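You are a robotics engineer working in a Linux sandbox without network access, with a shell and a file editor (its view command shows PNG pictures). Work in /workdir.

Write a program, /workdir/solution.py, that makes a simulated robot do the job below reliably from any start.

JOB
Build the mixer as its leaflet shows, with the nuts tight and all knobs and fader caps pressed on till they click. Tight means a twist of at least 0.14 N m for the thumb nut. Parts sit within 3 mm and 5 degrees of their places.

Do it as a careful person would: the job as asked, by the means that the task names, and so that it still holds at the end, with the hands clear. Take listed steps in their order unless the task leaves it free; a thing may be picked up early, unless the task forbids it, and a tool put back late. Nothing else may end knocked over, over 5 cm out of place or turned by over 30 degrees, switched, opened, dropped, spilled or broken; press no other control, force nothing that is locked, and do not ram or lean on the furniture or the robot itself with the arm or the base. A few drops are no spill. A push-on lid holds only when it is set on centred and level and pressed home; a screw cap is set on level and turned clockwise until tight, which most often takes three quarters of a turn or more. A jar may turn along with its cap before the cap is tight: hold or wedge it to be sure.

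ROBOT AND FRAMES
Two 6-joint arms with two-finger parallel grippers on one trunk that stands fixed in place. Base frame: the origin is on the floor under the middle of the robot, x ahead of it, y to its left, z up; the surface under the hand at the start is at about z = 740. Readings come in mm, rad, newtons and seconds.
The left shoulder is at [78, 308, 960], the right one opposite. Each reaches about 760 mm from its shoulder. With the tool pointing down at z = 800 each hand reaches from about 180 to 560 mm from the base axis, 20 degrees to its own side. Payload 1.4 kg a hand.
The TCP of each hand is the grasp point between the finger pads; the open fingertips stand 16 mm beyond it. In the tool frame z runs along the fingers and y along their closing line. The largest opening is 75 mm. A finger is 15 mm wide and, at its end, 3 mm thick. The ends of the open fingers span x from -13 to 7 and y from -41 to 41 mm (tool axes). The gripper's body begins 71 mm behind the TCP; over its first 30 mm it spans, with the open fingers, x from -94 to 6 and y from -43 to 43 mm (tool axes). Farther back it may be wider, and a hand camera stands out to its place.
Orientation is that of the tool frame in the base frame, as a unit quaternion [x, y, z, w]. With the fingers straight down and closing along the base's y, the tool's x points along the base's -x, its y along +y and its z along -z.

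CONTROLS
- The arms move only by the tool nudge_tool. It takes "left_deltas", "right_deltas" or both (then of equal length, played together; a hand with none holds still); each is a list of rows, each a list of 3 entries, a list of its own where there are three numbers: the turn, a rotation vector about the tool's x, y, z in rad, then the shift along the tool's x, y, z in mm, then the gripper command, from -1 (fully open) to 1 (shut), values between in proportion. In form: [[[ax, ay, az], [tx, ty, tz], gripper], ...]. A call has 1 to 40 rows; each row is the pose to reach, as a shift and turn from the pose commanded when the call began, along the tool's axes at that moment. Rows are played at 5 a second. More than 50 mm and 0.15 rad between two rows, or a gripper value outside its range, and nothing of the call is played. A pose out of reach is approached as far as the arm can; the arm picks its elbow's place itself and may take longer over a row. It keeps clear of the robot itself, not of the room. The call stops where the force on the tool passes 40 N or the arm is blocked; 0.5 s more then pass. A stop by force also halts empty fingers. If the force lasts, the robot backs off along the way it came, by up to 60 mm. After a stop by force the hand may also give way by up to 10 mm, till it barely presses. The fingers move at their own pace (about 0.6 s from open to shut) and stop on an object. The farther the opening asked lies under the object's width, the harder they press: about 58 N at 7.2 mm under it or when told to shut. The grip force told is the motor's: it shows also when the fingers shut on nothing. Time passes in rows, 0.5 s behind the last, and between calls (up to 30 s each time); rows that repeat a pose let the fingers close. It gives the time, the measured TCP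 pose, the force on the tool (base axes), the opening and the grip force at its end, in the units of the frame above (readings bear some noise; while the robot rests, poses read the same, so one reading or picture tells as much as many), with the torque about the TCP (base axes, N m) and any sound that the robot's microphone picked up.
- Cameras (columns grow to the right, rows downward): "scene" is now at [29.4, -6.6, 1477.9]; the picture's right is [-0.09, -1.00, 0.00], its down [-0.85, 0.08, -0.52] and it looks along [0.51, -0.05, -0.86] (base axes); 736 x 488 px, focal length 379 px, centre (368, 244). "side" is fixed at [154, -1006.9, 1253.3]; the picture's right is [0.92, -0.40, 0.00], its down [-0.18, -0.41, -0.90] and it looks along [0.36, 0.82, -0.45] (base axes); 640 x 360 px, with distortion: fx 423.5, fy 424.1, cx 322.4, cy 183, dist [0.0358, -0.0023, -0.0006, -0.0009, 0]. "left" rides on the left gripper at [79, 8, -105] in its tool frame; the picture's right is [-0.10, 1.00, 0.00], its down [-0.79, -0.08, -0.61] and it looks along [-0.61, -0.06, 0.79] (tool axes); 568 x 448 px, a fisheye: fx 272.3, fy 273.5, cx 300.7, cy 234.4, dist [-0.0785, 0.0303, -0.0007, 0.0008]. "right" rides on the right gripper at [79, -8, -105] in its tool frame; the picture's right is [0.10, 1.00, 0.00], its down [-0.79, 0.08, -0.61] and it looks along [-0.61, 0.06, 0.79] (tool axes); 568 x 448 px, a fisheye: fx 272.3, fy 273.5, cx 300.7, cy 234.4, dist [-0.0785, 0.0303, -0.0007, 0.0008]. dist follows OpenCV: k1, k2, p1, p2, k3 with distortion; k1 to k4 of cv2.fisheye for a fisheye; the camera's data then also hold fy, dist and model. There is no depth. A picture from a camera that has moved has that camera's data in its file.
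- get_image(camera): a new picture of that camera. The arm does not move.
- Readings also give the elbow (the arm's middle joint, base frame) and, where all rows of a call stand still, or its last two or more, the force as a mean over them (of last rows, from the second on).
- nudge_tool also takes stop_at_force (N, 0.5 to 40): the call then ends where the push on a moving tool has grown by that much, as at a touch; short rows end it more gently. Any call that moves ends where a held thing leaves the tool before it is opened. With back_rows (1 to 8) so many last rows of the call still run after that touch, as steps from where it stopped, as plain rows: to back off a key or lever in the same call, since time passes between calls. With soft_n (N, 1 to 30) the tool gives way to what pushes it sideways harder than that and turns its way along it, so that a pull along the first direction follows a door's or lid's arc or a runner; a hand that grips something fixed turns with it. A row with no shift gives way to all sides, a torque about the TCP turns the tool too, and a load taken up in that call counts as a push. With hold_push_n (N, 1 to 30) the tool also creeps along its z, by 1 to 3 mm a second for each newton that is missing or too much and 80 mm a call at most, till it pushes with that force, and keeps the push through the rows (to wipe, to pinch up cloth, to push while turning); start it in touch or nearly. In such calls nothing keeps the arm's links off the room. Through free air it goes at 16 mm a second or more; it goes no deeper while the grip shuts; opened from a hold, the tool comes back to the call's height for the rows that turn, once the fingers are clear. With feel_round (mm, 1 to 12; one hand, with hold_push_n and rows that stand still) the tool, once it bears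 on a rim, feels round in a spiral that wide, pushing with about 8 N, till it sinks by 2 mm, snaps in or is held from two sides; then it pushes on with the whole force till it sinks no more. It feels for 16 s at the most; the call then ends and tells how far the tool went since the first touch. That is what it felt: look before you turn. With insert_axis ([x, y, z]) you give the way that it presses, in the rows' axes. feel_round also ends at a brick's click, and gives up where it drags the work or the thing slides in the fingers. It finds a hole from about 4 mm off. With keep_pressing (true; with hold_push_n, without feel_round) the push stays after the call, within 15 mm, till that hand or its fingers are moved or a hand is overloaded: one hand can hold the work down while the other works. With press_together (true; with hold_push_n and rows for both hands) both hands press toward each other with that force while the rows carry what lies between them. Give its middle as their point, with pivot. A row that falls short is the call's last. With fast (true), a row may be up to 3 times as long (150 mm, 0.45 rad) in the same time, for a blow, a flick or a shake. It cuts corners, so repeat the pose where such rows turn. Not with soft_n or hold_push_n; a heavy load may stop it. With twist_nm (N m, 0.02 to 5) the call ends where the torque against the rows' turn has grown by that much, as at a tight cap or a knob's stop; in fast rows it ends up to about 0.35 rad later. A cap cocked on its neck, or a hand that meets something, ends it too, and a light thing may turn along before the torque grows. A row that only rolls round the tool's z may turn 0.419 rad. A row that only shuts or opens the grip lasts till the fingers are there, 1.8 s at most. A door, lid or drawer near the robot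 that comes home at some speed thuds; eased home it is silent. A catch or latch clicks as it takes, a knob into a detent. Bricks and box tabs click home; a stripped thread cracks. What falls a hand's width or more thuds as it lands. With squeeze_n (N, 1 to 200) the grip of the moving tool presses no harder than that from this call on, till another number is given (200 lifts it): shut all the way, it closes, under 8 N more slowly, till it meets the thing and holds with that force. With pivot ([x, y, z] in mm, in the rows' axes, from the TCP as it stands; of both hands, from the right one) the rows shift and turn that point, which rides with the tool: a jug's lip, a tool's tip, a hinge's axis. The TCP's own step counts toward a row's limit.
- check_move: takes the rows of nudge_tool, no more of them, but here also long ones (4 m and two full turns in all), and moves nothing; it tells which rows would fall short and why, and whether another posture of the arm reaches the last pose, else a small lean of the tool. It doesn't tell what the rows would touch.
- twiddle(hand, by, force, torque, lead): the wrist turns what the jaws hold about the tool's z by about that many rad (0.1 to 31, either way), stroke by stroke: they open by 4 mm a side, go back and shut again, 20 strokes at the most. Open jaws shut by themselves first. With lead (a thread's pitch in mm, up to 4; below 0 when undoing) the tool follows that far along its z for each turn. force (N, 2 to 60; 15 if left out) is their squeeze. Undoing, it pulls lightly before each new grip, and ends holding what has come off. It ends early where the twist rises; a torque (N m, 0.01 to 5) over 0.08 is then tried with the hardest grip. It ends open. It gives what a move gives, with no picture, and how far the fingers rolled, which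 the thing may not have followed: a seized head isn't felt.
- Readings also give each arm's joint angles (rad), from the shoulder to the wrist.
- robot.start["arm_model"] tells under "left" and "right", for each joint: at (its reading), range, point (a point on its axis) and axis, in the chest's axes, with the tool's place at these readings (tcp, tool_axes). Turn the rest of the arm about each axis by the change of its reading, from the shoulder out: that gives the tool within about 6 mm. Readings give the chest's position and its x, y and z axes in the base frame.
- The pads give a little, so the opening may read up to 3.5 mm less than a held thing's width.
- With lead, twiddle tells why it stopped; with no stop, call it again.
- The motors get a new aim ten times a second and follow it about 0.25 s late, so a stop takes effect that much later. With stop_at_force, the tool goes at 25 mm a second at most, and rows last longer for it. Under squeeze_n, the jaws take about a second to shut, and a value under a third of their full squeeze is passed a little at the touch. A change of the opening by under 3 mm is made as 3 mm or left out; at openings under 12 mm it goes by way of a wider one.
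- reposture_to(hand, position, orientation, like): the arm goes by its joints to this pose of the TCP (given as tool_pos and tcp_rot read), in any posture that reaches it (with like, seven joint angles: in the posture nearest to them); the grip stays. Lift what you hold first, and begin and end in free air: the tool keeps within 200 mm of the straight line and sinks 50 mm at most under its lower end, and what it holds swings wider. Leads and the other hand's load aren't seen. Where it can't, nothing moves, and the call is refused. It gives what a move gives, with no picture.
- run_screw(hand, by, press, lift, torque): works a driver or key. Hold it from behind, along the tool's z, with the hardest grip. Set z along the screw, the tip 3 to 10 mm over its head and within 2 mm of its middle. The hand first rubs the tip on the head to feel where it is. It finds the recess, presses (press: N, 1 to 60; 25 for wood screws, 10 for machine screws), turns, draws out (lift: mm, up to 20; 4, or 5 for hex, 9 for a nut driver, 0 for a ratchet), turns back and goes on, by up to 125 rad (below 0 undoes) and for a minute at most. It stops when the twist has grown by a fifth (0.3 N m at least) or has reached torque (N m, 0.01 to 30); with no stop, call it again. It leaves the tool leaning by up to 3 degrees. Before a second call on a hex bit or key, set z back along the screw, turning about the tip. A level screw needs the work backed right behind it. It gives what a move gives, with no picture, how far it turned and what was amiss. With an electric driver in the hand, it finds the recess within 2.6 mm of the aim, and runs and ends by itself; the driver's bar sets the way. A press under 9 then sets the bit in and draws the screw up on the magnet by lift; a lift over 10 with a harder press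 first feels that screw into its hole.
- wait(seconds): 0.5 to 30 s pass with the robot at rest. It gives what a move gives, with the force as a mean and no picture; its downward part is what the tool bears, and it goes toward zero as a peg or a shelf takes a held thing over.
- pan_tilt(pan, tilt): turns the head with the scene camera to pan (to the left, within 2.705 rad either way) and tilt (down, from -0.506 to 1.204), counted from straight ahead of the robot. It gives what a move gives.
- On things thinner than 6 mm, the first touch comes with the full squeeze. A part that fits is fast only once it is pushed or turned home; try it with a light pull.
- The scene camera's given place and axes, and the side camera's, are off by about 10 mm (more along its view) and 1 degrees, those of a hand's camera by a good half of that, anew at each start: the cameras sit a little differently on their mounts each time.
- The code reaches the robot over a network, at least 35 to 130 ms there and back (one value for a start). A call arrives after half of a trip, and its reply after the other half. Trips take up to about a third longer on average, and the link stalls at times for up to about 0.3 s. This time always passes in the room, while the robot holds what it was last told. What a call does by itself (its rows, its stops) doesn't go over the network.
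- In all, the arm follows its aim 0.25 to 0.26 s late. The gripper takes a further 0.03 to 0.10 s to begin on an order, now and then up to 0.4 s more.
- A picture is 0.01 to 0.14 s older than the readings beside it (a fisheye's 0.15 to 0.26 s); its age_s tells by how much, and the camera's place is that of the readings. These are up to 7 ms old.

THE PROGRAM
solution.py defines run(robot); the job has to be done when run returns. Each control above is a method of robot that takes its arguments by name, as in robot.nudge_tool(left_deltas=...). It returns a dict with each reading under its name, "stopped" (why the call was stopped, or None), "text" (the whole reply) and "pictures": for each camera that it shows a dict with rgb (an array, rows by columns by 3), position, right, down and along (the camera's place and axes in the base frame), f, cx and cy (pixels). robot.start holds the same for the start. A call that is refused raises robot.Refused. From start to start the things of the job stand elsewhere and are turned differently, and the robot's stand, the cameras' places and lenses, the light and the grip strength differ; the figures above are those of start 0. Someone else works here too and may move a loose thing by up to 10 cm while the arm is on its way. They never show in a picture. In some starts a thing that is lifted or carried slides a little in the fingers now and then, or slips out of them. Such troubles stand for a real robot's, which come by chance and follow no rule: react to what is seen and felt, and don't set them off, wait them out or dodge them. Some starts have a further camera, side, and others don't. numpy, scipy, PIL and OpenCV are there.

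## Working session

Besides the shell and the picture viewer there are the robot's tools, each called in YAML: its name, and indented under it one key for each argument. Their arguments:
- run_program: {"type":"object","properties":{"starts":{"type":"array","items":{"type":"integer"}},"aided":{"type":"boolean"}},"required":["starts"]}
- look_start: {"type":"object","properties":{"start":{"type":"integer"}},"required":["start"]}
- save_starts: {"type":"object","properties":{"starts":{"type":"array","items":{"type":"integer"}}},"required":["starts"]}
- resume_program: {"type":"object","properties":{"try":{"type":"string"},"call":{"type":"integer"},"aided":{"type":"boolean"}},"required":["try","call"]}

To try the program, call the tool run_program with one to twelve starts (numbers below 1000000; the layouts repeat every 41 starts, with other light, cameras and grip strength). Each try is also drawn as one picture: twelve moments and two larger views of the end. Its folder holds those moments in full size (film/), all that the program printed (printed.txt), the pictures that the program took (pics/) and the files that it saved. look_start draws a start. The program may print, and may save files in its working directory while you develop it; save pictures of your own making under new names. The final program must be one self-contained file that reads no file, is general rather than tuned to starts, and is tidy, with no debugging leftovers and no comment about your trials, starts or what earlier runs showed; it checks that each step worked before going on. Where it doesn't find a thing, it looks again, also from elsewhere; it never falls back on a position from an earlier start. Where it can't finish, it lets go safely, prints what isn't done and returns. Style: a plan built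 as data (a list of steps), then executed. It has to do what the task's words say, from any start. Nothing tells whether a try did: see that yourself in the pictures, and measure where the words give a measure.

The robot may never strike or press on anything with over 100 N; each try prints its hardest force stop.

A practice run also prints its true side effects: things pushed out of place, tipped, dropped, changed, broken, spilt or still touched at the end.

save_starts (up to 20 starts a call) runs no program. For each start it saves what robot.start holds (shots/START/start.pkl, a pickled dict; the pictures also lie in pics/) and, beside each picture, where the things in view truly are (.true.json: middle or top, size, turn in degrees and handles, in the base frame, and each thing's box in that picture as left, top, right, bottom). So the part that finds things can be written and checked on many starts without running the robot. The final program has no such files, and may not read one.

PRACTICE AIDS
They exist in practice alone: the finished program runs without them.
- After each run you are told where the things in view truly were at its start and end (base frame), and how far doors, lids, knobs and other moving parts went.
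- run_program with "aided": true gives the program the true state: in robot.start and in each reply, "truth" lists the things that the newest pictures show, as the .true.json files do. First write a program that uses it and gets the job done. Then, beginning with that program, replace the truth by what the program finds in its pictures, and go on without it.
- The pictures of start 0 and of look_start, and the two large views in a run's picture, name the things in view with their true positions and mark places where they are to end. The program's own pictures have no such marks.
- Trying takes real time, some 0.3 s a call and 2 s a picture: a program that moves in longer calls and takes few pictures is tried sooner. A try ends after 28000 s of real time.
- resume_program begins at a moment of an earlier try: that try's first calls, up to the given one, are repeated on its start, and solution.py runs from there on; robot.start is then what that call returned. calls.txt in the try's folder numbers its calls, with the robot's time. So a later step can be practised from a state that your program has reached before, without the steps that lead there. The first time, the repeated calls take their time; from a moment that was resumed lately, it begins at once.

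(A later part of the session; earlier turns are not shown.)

```bash
cd /workdir; for d in runs/075_*; do echo == $d; grep  '^card\|^main\|GAVE\|built\|DROPPED\|slide_card\|^LEG\|Error\|stand_up.*True' $d/out.txt | cut -c1-120 | sed 's/dir \[.*\] tilt/tilt/'; done
```

```text
== runs/075_start83
DROPPED 0 #139 [506. 439. 845.]
card of channel 1: the card was dropped on purpose
LEG #165 [526.3 441.9 795.7] ypr[-90.6   0.2   0.3] left cost24 op22 y-18 tilt16 -> False
DROPPED 1 #197 [509. 361. 865.]
card of channel 2: the card was dropped on purpose
LEG #220 [530.  365.4 794.7] ypr[-90.3   0.4   2.1] left cost25 op22 y-18 tilt17 -> False
DROPPED 2 #247 [449.  79. 867.]
card of channel 3: the card was dropped on purpose
card of channel 3: the missing card is not to be seen
card of channel 3: the missing card is not to be seen
card of channel 3: the missing card is not to be seen
card of channel 3: the missing card is not to be seen
card of channel 3: the missing card is not to be seen
card of channel 3: the missing card is not to be seen
card of channel 3: the missing card is not to be seen
card of channel 3: the missing card is not to be seen
card of channel 3: the missing card is not to be seen
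card of channel 3: the missing card is not to be seen
card of channel 3: the missing card is not to be seen
GAVE UP card of channel 3
== runs/075_start84
DROPPED 0 #184 [566. 387. 843.]
card of channel 1: the card was dropped on purpose
LEG #210 [579.8 447.3 749.6] ypr[-80.2  -0.2 -89.1] left cost363 op15 y-38 tilt14 -> [420. 500. 
LEG #229 [420. 500. 746.] ypr[ -0.   0. -90.] left cost202 op15 y14 tilt42 -> [460. 540. 770.] y
LEG #250 [460. 540. 770.] ypr[-80.   0.   0.] left cost23 op22 y-18 tilt16 -> False
DROPPED 1 #285 [491. 110. 869.]
card of channel 2: the card was dropped on purpose
LEG #308 [558.3  80.1 777.1] ypr[-121.4  -21.7   79.1] right cost291 op15 y-38 tilt39 -> [ 420. 
card of channel 2: the card slipped out of the right hand
LEG #339 [568.4  96.1 749. ] ypr[-159.7   -0.1   89.7] left cost411 op56 y-79 tilt28 -> [460. 54
LEG #361 [460. 540. 746.] ypr[-60.   0.  90.] left cost239 op15 y-38 tilt30 -> [460. 540. 770.] 
LEG #381 [460. 540. 770.] ypr[20.  0.  0.] left cost18 op22 y-18 tilt16 -> False
DROPPED 2 #421 [466.  39. 867.]
card of channel 3: the card was dropped on purpose
card of channel 3: the missing card is not to be seen
card of channel 3: the missing card is not to be seen
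card of channel 3: the missing card is not to be seen
card of channel 3: the missing card is not to be seen
card of channel 3: the missing card is not to be seen
card of channel 3: the missing card is not to be seen
card of channel 3: the missing card is not to be seen
card of channel 3: the missing card is not to be seen
card of channel 3: the missing card is not to be seen
card of channel 3: the missing card is not to be seen
card of channel 3: the missing card is not to be seen
GAVE UP card of channel 3
== runs/075_start85
DROPPED 0 #257 [580. 442. 845.]
card of channel 1: the card was dropped on purpose
LEG #283 [605.3 500.  748.4] ypr[-88.4  -0.  -87.9] left cost379 op15 y-38 tilt10 -> [460. 500. 
LEG #303 [460. 500. 746.] ypr[-20.   0. -90.] left cost197 op15 y14 tilt42 -> [420. 580. 770.] y
LEG #323 [420. 580. 770.] ypr[-60.   0.   0.] left cost24 op22 y-18 tilt16 -> False
DROPPED 1 #361 [426.  81. 867.]
card of channel 2: the card was dropped on purpose
card of channel 2: the missing card is not to be seen
card of channel 2: the missing card is not to be seen
card of channel 2: the missing card is not to be seen
card of channel 2: the missing card is not to be seen
card of channel 2: the missing card is not to be seen
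card of channel 2: the missing card is not to be seen
card of channel 2: the missing card is not to be seen
card of channel 2: the missing card is not to be seen
card of channel 2: the missing card is not to be seen
card of channel 2: the missing card is not to be seen
LEG #605 [501.5 105.3 804.8] ypr[127.1  22.2  22.7] left cost416 op15 y14 tilt60 -> [420. 500. 7
card of channel 2: the card is not where it was
GAVE UP card of channel 2
== runs/075_start86
DROPPED 0 #158 [630. 349. 845.]
card of channel 1: the card was dropped on purpose
LEG #184 [648.7 409.5 747.4] ypr[-85.8   0.5 -86.7] left cost372 op15 y-38 tilt11 -> [460. 460. 
card of channel 1: the card slipped out of the left hand
LEG #219 [462.  462.2 747.8] ypr[ -0.3   0.6 -92.5] left cost214 op15 y14 tilt44 -> [500. 500. 7
card of channel 1: the card is not where it was
LEG #250 [456.6 377.8 747.6] ypr[ -1.    0.5 -90. ] left cost205 op15 y14 tilt42 -> [500. 460. 7
LEG #272 [500. 460. 770.] ypr[-100.    0.    0.] left cost19 op22 y-18 tilt16 -> False
DROPPED 1 #305 [463.  22. 867.]
card of channel 2: the card was dropped on purpose
LEG #328 [487.   20.6 777.3] ypr[-89.6  -0.   -0.3] right cost20 op22 y-18 tilt20 -> False
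DROPPED 2 #369 [567.  87. 867.]
card of channel 3: the card was dropped on purpose
LEG #392 [638.   85.4 799.1] ypr[-90.  -23.2   0.6] left costinf op22 y-18 tilt7 -> False
[392-428] slide_card -> 
LEG #428 [638.7 114.2 767.3] ypr[-52.5 -16.8 105.3] left costinf op22 y-18 tilt99 -> False
[428-471] slide_card -> 
LEG #471 [655.  114.3 747.9] ypr[-44.6  -0.4  83.8] left costinf op22 y-18 tilt84 -> False
[471-511] slide_card -> 
LEG #511 [711.3  95.4 745.8] ypr[-43.6   0.8  88.4] left costinf op22 y-18 tilt89 -> False
[511-511] slide_card RAISED Trouble('no hand can get at the card where it lies')
card of channel 3: no hand can get at the card where it lies
LEG #533 [711.3  96.5 746.3] ypr[-44.1   0.6  88.3] left costinf op22 y-18 tilt89 -> False
[533-537] slide_card RAISED Trouble('the card is out of reach')
card of channel 3: the card is out of reach
LEG #563 [712.7  95.6 745.8] ypr[-43.6   0.6  88.8] left costinf op22 y-18 tilt89 -> False
[563-563] slide_card RAISED Trouble('no hand can get at the card where it lies')
card of channel 3: no hand can get at the card where it lies
LEG #585 [713.2  95.9 745.9] ypr[-43.5   0.9  87.6] left costinf op22 y-18 tilt88 -> False
[585-585] slide_card RAISED Trouble('no hand can get at the card where it lies')
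card of channel 3: no hand can get at the card where it lies
LEG #607 [710.3  97.  745.9] ypr[-43.4   0.7  87.9] left costinf op22 y-18 tilt88 -> False
[607-607] slide_card RAISED Trouble('no hand can get at the card where it lies')
card of channel 3: no hand can get at the card where it lies
LEG #629 [711.6  97.1 745.8] ypr[-43.6   0.4  89.3] left costinf op22 y-18 tilt89 -> False
[629-633] slide_card RAISED Trouble('the card is out of reach')
card of channel 3: the card is out of reach
LEG #659 [709.7  97.9 747.3] ypr[-44.5  -0.1  88.2] left costinf op22 y-18 tilt88 -> False
[659-663] slide_card RAISED Trouble('the card is out of reach')
card of channel 3: the card is out of reach
LEG #689 [710.4  95.3 746.5] ypr[-43.5   0.8  88. ] left costinf op22 y-18 tilt88 -> False
[689-693] slide_card RAISED Trouble('the card is out of reach')
card of channel 3: the card is out of reach
LEG #719 [710.8  97.3 746.4] ypr[-44.    0.4  88.2] left costinf op22 y-18 tilt88 -> False
[719-724] slide_card RAISED Trouble('the card is out of reach')
card of channel 3: the card is out of reach
LEG #750 [709.6  98.1 749.4] ypr[-41.4   2.4 101.5] left costinf op22 y-18 tilt102 -> False
[750-763] slide_card RAISED Trouble('the hand does not come to rest over the card')
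card of channel 3: the hand does not come to rest over the card
LEG #789 [709.6  95.2 750.1] ypr[-47.8  -2.  101. ] left costinf op22 y-18 tilt100 -> False
[789-795] slide_card RAISED Trouble('the left arm was stopped on its way')
card of channel 3: the left arm was stopped on its way
GAVE UP card of channel 3
== runs/075_start87
DROPPED 0 #261 [602. 397. 846.]
card of channel 1: the card was dropped on purpose
LEG #287 [630.6 380.9 784.1] ypr[-84.9  -0.6  53.8] left cost476 op56 y-79 tilt34 -> [420. 540. 
LEG #310 [420. 540. 746.] ypr[-40.   0.  90.] left cost230 op15 y-38 tilt30 -> [420. 540. 770.] 
card of channel 1: the card is not where it was
LEG #335 [424.  525.3 750.5] ypr[-55.4  -0.   90.3] left cost216 op15 y14 tilt30 -> [420. 540. 7
LEG #357 [420. 540. 770.] ypr[20.  0.  0.] left cost18 op22 y-18 tilt16 -> False
DROPPED 1 #394 [582. 279. 865.]
card of channel 2: the card was dropped on purpose
LEG #417 [608.7 298.1 780.1] ypr[-85.1  -8.2 -49.7] left cost287 op15 y-38 tilt11 -> [420. 540. 
LEG #439 [420. 540. 770.] ypr[-40.   0.   0.] left cost27 op22 y-18 tilt16 -> False
DROPPED 2 #468 [503.  73. 870.]
card of channel 3: the card was dropped on purpose
LEG #491 [586.   50.  768.6] ypr[-77.8 -19.2  90.1] right cost393 op15 y-38 tilt39 -> [ 580. -46
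LEG #519 [ 580. -460.  770.] ypr[-100.    0.    0.] right cost20 op22 y-18 tilt16 -> False
DROPPED 3 #554 [625. 319. 847.]
main card: the card was dropped on purpose
LEG #580 [634.6 320.  792.8] ypr[-84.7   0.1   0.5] left cost39 op22 y-1 tilt28 -> False
built
== runs/075_start88
DROPPED 0 #190 [570. 364. 846.]
card of channel 1: the card was dropped on purpose
LEG #216 [597.2 362.9 773.3] ypr[-91.4  -0.4   1.7] left cost25 op22 y-18 tilt16 -> False
DROPPED 1 #250 [394.  23. 867.]
card of channel 2: the card was dropped on purpose
LEG #273 [413.2  23.9 780.7] ypr[-88.4  -1.    0.7] right cost16 op22 y-18 tilt15 -> False
DROPPED 2 #307 [494.  79. 869.]
card of channel 3: the card was dropped on purpose
LEG #330 [553.7 111.5 774.4] ypr[-100.4  -23.4  -89.2] left cost329 op15 y-38 tilt29 -> [420. 46
LEG #349 [420. 460. 770.] ypr[-140.    0.    0.] left cost25 op22 y-18 tilt16 -> False
DROPPED 3 #380 [581. 272. 846.]
main card: the card was dropped on purpose
LEG #406 [577.6 273.9 782.8] ypr[-93.1   8.9   2.6] left cost27 op22 y-1 tilt25 -> False
built
```

```bash
cd /workdir && ls && wc -l src/*.py && cat mk.sh && cat drop1.py && cat full.py
```

```text
__pycache__
cal.pkl
cl.sh
crop.py
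drop1.py
dv.py
e.py
e1.py
ed.py
ev.py
exp1.py
fin.py
first.py
full.py
good_v1.py
gs.pkl
gs2.pkl
hist.py
hx.py
ids.sh
kin.py
legs.sh
lg.py
lib.py
lie.pkl
mdl.py
mixer.py
mk.sh
mont.py
nh.pkl
nutviews.pkl
o.sh
ob.py
pics
poses.pkl
poses2.pkl
runs
shots
show.py
sm.py
solution.py
src
src_before_tidy
start0
sv.py
t1.py
t10.py
t100.py
t101.py
t102.py
t103.py
t104.py
t105.py
t11.py
t12.py
t13.py
t14.py
t15.py
t16.py
t17.py
t18.py
t19.py
t2.py
t20.py
t21.py
t22.py
t23.py
t24.py
t25.py
t26.py
t27.py
t28.py
t29.py
t3.py
t30.py
t31.py
t32.py
t33.py
t34.py
t35.py
t36.py
t37.py
t38.py
t39.py
t4.py
t40.py
t41.py
t42.py
t43.py
t44.py
t45.py
t46.py
t47.py
t48.py
t49.py
t4b.py
t4c.py
t5.py
t50.py
t51.py
t52.py
t53.py
t54.py
t55.py
t56.py
t57.py
t58.py
t59.py
t6.py
t60.py
t61.py
t62.py
t63.py
t64.py
t65.py
t66.py
t67.py
t68.py
t69.py
t7.py
t70.py
t71.py
t72.py
t73.py
t74.py
t75.py
t76.py
t77.py
t78.py
t79.py
t8.py
t80.py
t81.py
t82.py
t83.py
t84.py
t85.py
t86.py
t87.py
t88.py
t9.py
t90.py
t91.py
t92.py
t93.py
t94.py
t95.py
t96.py
t97.py
t98.py
t99.py
thr.pkl
tidy1.py
top1.py
touches.pkl
trk.py
truth.py
v
wrapl.py
yb.pkl
   161 src/a_geometry.py
   268 src/b_vision.py
   160 src/c_models.py
   300 src/d_rig.py
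   244 src/e_views.py
   299 src/f_bench.py
   508 src/g_planning.py
   436 src/h_work.py
   247 src/i_parts.py
    49 src/j_plan.py
  2672 total
cat /workdir/src/[a-z]_*.py > /workdir/mixer.py
import sys; sys.path.insert(0,'/workdir')
from hx import *
def run(robot):
  with quiet(1):
    robot=harness(robot); dropper(robot,[0,1,2,3],later=(1,2)); steps(Assembly(robot),'case in front of the robot',5)
import sys; sys.path.insert(0,'/workdir')
from hx import *
def run(robot):
  with quiet(1):
    M.run(harness(robot))
```

```bash
cd /workdir && cat src/f_bench.py
```

```text
# ---------------------------------------------------------------- what is known of the bench

TALL, BODY_FRONT = 400.0, 158.0
CASE_HALF, PLATE_HALF = (137, 91), (125, 90)
MAIN_SLOT = 2  # of the rack
# Where the hands look from: x, y (mirrored for the right hand), z, yaw and tilt in degrees.
OUTLOOKS = ((350, 410, 950, 0, 0), (500, 420, 950, 5, 20), (400, 330, 970, 10, 18), (430, 240, 950, -30, 20),
            (470, 130, 920, 10, 24), (350, 120, 930, -10, 2), (390, 70, 940, -12, 20))
PARKING = (330, 410, 950, 0, 0)
# The least share of a thing's edges that a picture must show.
FAIR_FIT = {"case": 0.5, "rack": 0.52, "plate": 0.6, "card": 0.52}


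def outlook(arm, x, y, z, yaw, tilt):
    return arm.within_reach(hand_pose((x, y * arm.side, z), yaw * arm.side * DEG, tilt * DEG))


def best_rectangles(views, tint, half, height):
    """For each view the score and pose of the rectangle that a colour fills best, and that view; best first."""
    return sorted(((*view.best_rectangle(tint, half, height), view) for view in views), key=lambda found: -found[0])


def stands_on_table(T):
    return lean_of(T) < 12 * DEG and abs(T[2, 3] - TABLE) < 35


def agreed(sightings):
    """The parts that several sightings add up to."""
    def support(part, radius):
        return sum(other.weight for other in sightings
                   if other.kind == part.kind and norm(other.place - part.place) < radius)

    parts = []
    for part in sorted(sightings, key=lambda part: -support(part, 16) - support(part, 5) - part.weight):
        if all(norm(other.place - part.place) > 20 + 8 * (support(part, 5) < 0.5) for other in parts):
            parts.append(Part(part.kind, part.pose, support(part, 16)))
    return parts


class Bench:
    """Where things are, how far the mixer is built, and where there is room."""

    def __init__(self, rig):
        self.rig, self.calibration = rig, rig.calibration
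        self.racked, self.carded, self.closed = set(range(4)), set(), False
        self.fitted, self.parts = [], []
        self.table = self.low = None
        self.stray = None  # the pose of a card that is neither in the rack nor fitted
        self.propped = None  # the pose of a faceplate that has fallen onto other things
        self.chance = np.random.default_rng(0)

    def things(self):
        return ["case", "rack"] + ([] if self.closed else ["plate"])

    def place(self, thing):
        fallen = {"card": self.stray, "plate": self.propped}.get(thing)
        return self.calibration.place(thing) if fallen is None else fallen

    @property
    def main_is_out(self):
        return MAIN_SLOT not in self.racked and 3 not in self.carded

    def model(self, thing, without=None):
        """A large thing as it now is. without: a fitted part's seat, or a card's column, that is left out."""
        if thing == "plate":
            return plate_model()
        if thing == "rack":
            cards = [card_model(k == MAIN_SLOT, RACK_SLOTS[k], RACK_FLOOR) for k in self.racked]
            return sum(cards, rack_model())
        if self.closed:
            seats = [seat for seat in self.fitted if seat is not without]
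            return closed_model() + [solid.at(seat.home) for seat in seats for solid in PART_MODELS[seat.kind]]
        cards = [card_model(k == 3, COLUMNS[k], CASE_FLOOR) for k in self.carded if k != without]
        return sum(cards, case_model())

    def scene(self, without=()):
        strays = [] if self.stray is None or "card" in without else [(stray_model(self.main_is_out), self.stray)]
        return [(self.model(thing), self.place(thing)) for thing in self.things() if thing not in without] + strays

    def fit(self, view, thing, guess, slide=30):
        strays = [(solids, inv(view.camera) @ T) for solids, T in self.scene(self.things())]
        return locate(view.picture, self.model(thing) + GROUND, inv(view.camera) @ guess, LOOSE,
                      [view.fingers, *view.held, *strays], slide)

    def fit_stray(self, view, guess, slide=8):
        others = [(solids, inv(view.camera) @ T) for solids, T in self.scene(["card"]) + [(GROUND, on_table(0, 0))]]
        return locate(view.picture, stray_model(self.main_is_out), inv(view.camera) @ guess, (0.1, 0.15, 0.1, 6, 6, 6),
                      [view.fingers, *others], slide, 0, 0, 2)

    def likely_strays(self, views):
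        """The views that show most of a stray card's colours, and poses of it that climbed towards those colours."""
        marks = card_marks(self.main_is_out)
        board = next(iter(marks))
        scene = [([solid for solid in solids if not 1.1 < solid.colours[0, 0] / solid.colours[0, 1] < 2], T)
                 for solids, T in self.scene()]
        images = {view: view.evidence(marks, scene) for view in views}
        near = {view: self.table * (norm(GRID - view.camera[:2, 3], axis=-1) < 450) for view in views}
        areas = {view: view.on_grid(images[view][board] > 0.5, 25) * near[view] for view in views}
        views = sorted(views, key=lambda view: -areas[view].sum())[:5]
        likelihood = sum(areas[view] for view in views).ravel().astype(float) + 1e-9

        def scores(poses):
            total = 0
            for (tint, points), view in itertools.product(marks.items(), views):
                pixels = view.pixels_of((poses @ np.c_[points, np.ones(len(points))].T)[:, :3].swapaxes(1, 2))
                shown = cv2.remap(images[view][tint], pixels.astype(np.float32), None, cv2.INTER_LINEAR)
                total += shown.mean(1) * (1 if tint == board else 0.4)
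            return total

        count, middle = 20000, shift(z=18)
        places = GRID.reshape(-1, 2)[self.chance.choice(len(likelihood), count, p=likelihood / likelihood.sum())]
        turns = Rotation.from_euler("ZXY", self.chance.uniform(-1, 1, (count, 3)) * (180, 15, 110), degrees=True)
        poses = twists(np.c_[turns.as_rotvec(), places, TABLE + self.chance.uniform(0, 60, count)]) @ inv(middle)
        poses = poses[np.argsort(-scores(poses))[:200]]
        for size in np.geomspace(1, 0.15, 24):
            steps = self.chance.normal(0, size, (12, len(poses), 6)) * (0.12, 0.4, 0.12, 7, 12, 7)
            steps[0] = 0
            trials = poses @ middle @ twists(steps) @ inv(middle)
            poses = trials[scores(trials.reshape(-1, 4, 4)).reshape(12, -1).argmax(0), np.arange(len(poses))]
        distinct, corners = [], [(0, -80, 0), (0, 80, 0), (0, 0, 60)]
        for T in poses[np.argsort(-scores(poses))]:
            if len(distinct) < 5 and all(abs(apply(T - other, corners)).max() > 14 for other in distinct):
                distinct.append(T)
        return views[:3], distinct

    def find_stray(self, views):
        """The pose of the missing card, be it fallen over or back in a slot."""
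        views, guesses = self.likely_strays(views)
        guesses += [self.place("rack") @ shift(x, 0, RACK_FLOOR) for k, x in enumerate(RACK_SLOTS)
                    if k not in self.racked]
        guesses += [self.place("case") @ shift(COLUMNS[len(self.carded)], 0, CASE_FLOOR)]
        trials = []
        for guess in guesses:
            fits = {view: self.fit_stray(view, guess) for view in views}
            best = max(views, key=lambda view: fits[view].merit)
            trials.append((sum(max(fit.quality - 0.35, 0) * fit.merit for fit in fits.values()), fits[best], best))
        _, fit, view = max(trials, key=lambda trial: trial[0])
        found = view.camera @ fit.pose
        sunk = TABLE - apply(found, corners_of(card_model(self.main_is_out)))[:, 2].min()
        if fit.quality < FAIR_FIT["card"] or sunk > 15:
            raise Trouble("the missing card is not to be seen")
        return shift(z=max(sunk, 0)) @ found

    def find_propped(self, views):
        """The pose of a faceplate that does not lie flat on the table."""
        points = np.array([(x, y, 0) for x in range(-124, 125, 8) for y in range(-88, 89, 8)])
        relief, trials = self.obstacles(["plate"]), []
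        for height in (10, 40, 70):
            for _, T, view in best_rectangles(views, "pale", PLATE_HALF, height)[:2]:
                below = relief[cells(apply(T, points))] % TALL
                x, y, z = linprog((0, 0, 1), -(points + UP), -below, bounds=(None, None)).x  # the plane on top of all
                for turn in (0, np.pi):
                    fit = self.fit(view, "plate", T @ pose(rotation(np.arctan([y, -x, 0])) @ about_z(turn), z * UP))
                    seen = view.camera @ fit.pose
                    if fit.quality > FAIR_FIT["plate"] and len(fit.outline) > 100 and lean_of(seen) < 40 * DEG:
                        trials.append((fit.quality + view.likeness(plate_model(), fit.pose), seen))
        if not trials:
            raise Trouble("the plate is not to be seen")
        return max(trials, key=lambda trial: trial[0])[1]

    def learn(self, view, thing, fit):
        return self.calibration.learn(thing, view.reading, view.arm.side, inv(view.arm.tool_in_camera) @ fit.pose)

    def search(self, views, thing, rival=None):
        """Finds a large thing anywhere in the pictures and notes its place; gives its view and fit."""
        mark = {"case": ("pale", PLATE_HALF, 50) if self.closed else ("green", (122, 86), 20),
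                "rack": ("wood", (88, 83), 12), "plate": ("pale", PLATE_HALF, 2)}[thing]
        for score, T, view in best_rectangles(views, *mark)[:3]:
            turns = np.arange(0, 360, 90 if thing == "rack" else 180) * DEG
            fits = [self.fit(view, thing, T @ pose(about_z(turn)), 25) for turn in turns if score > 0.15]
            fits = [fit for fit in fits + [rival] if fit and fit.quality > FAIR_FIT[thing] + 0.06 * (fit is not rival)
                    and len(fit.outline) > 100 and stands_on_table(view.camera @ fit.pose)]
            if fits:
                fit = max(fits, key=lambda f: f.quality + view.likeness(self.model(thing), f.pose))
                if not self.learn(view, thing, fit):
                    self.calibration.put(thing, view.camera @ fit.pose, 60)
                    if not self.learn(view, thing, fit):
                        continue
                return view, fit
        return None

    def sight(self, view, thing):
        """The pose of a large thing in a view, be it where it was expected or not."""
        if thing == "card":
            fit = self.fit_stray(view, self.stray, 20)
            if fit.quality < 0.7 * FAIR_FIT[thing]:  # from close by, much of it lies in the hand's shadow
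                raise Trouble("the card is not where it was")
            self.stray = view.camera @ fit.pose
            return self.stray
        if thing == "plate" and self.propped is not None:
            fit = self.fit(view, thing, self.propped, 20)
            if fit.quality < FAIR_FIT[thing]:
                raise Trouble("the plate is not where it was")
            self.propped = view.camera @ fit.pose
            return self.propped
        self.calibration.loosen(thing, 0.4)
        fit = self.fit(view, thing, self.place(thing), 20)
        if fit.quality < FAIR_FIT[thing] + 0.12 or not self.learn(view, thing, fit):
            found = self.search([view], thing, fit)
            if found is None:
                raise Trouble(f"the {thing} is not where it was")
            fit = found[1]
        return view.camera @ fit.pose

    def survey(self):
        """Looks the table over with both hands, from other places each time, and maps it."""
        views, (left, right) = [], self.rig.arms
        for places in zip(OUTLOOKS, OUTLOOKS[::-1]):
            aside = self.chance.uniform(-1, 1, 5) * (25, 25, 10, 10, 3) * (self.table is not None)
            routes = {arm: [outlook(arm, *(place + aside))] for arm, place in zip((left, right), places)}
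            if self.rig.move(routes, 0, rest=3)["stopped"]:
                raise Trouble("an arm was stopped while looking round")
            views += [View(left), View(right)]
        left.move(outlook(left, *PARKING))
        self.take_in(views)

    def pin_down(self, views, thing):
        """Finds a large thing and learns from every picture that shows it well; says whether it was found."""
        found = self.search(views, thing)
        if found is None:
            return False
        for view in sorted(views, key=lambda v: v.arm is not found[0].arm):
            if view is not found[0] and self.shows(view, thing):
                fit = self.fit(view, thing, self.place(thing))
                if fit.quality > 0.7 and len(fit.outline) > 150:
                    self.learn(view, thing, fit)
        return True

    def take_in(self, views):
        """Makes the map anew from a round of pictures."""
        riding = [(part.kind, inv(self.place("case")) @ part.pose) for part in self.parts if part.on_mixer]
        self.stray = self.propped = None
        unseen = [thing for thing in self.things() if not self.pin_down(views, thing)]
        if "plate" in unseen and self.table is not None:
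            self.propped = self.find_propped(views)  # it may well hide the case or the rack
        elif unseen:
            raise Trouble(f"the {unseen[0]} is not to be seen")
        self.map_table(views)
        if len(self.racked) + len(self.carded) < len(COLUMNS):
            self.stray = self.find_stray(views)
        hidden = [Part(part.kind, part.pose, 0.1) for part in self.parts if self.propped is not None
                  and (abs(apply(inv(self.propped), part.pose[:3, 3])[:2]) < np.add(PLATE_HALF, 25)).all()]
        self.parts = agreed([part for view in views for part in view.parts(self.scene(), self.table)] + hidden)
        self.parts += [Part(kind, self.place("case") @ T) for kind, T in riding]

    def likely_parts(self, kind):
        """The loose parts of a kind, but for those that were seen far less surely than others."""
        parts = [part for part in self.parts if part.kind == kind]
        if not parts:
            raise Trouble(f"no {kind} part is to be seen")
        return [part for part in parts if part.weight >= min(1, 0.3 * max(other.weight for other in parts))]

    def notice(self, view):
        """Brings the loose parts that a view shows up to date, and gives them."""
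        noticed = []
        for seen in view.parts(self.scene(), self.table):
            nearest = min(self.parts, key=lambda part: norm(part.place - seen.place), default=None)
            if nearest is None or norm(nearest.place - seen.place) > 20:
                if seen.weight > 1.5:
                    self.parts.append(seen)
                    noticed.append(seen)
            elif nearest.kind == seen.kind and seen.weight > 1.5 and nearest not in noticed and not nearest.lie:
                nearest.pose = seen.pose
                noticed.append(nearest)
        return noticed

    def shows(self, view, thing):
        corners = apply(self.place(thing), [(x, y, 20) for x in (-90, 0, 90) for y in (-70, 0, 70)])
        return view.picture.shows(view.pixels_of(corners)).sum() >= 7 and norm(corners[4] - view.camera[:3, 3]) < 520

    def map_table(self, views):
        """Marks the table's top, and all room on it and before it that has nothing tall in it."""
        bare = sum(view.on_grid(view.masks["table"] & ~view.covered(), 0) for view in views) > 0.8
        bare = cv2.morphologyEx(bare.astype(np.uint8), cv2.MORPH_OPEN, disc(8))
        known = bare | (self.relief(self.scene(), np.zeros(bare.shape, np.float32)) > 0)
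        labels, stats = cv2.connectedComponentsWithStats(cv2.morphologyEx(known, cv2.MORPH_CLOSE, disc(45)))[1:3]
        low = labels == 1 + stats[1:, cv2.CC_STAT_AREA].argmax()
        hull = cv2.convexHull(np.argwhere(low & bare)[:, ::-1].astype(np.int32))
        self.table = cv2.fillConvexPoly(np.zeros_like(bare), hull, 1) > 0
        for arm in self.rig.arms:
            arm.table_side = (GRID[self.table & (GRID[..., 0] < 560)][:, 1] * arm.side).max()
        low |= ~np.logical_or.accumulate(low) & low.any(0)
        self.low = (cv2.morphologyEx(low.astype(np.uint8), cv2.MORPH_CLOSE, disc(10)) > 0) & (GRID[..., 0] > BODY_FRONT)

    def obstacles(self, without=()):
        """The relief of everything on the bench, a little wider than it is."""
        parts = [(part.solids, part.pose) for part in self.parts if part not in without and "parts" not in without]
        return cv2.dilate(self.relief(self.scene(without) + parts), disc(CELL))

    def relief(self, scene, heights=None):
        """The height of what stands on each cell of the grid."""
        heights = np.where(self.low, 0, TALL).astype(np.float32) if heights is None else heights
        bodies = [apply(T, solid.corners) for solids, T in scene for solid in solids]
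        for corners in sorted(bodies, key=lambda corners: corners[:, 2].max()):
            outline = cv2.convexHull(np.round((corners[:, 1::-1] - GRID_CORNER[::-1]) / CELL * 16).astype(np.int32))
            cv2.fillConvexPoly(heights, outline, float(corners[:, 2].max() - TABLE), shift=4)
        return heights
```

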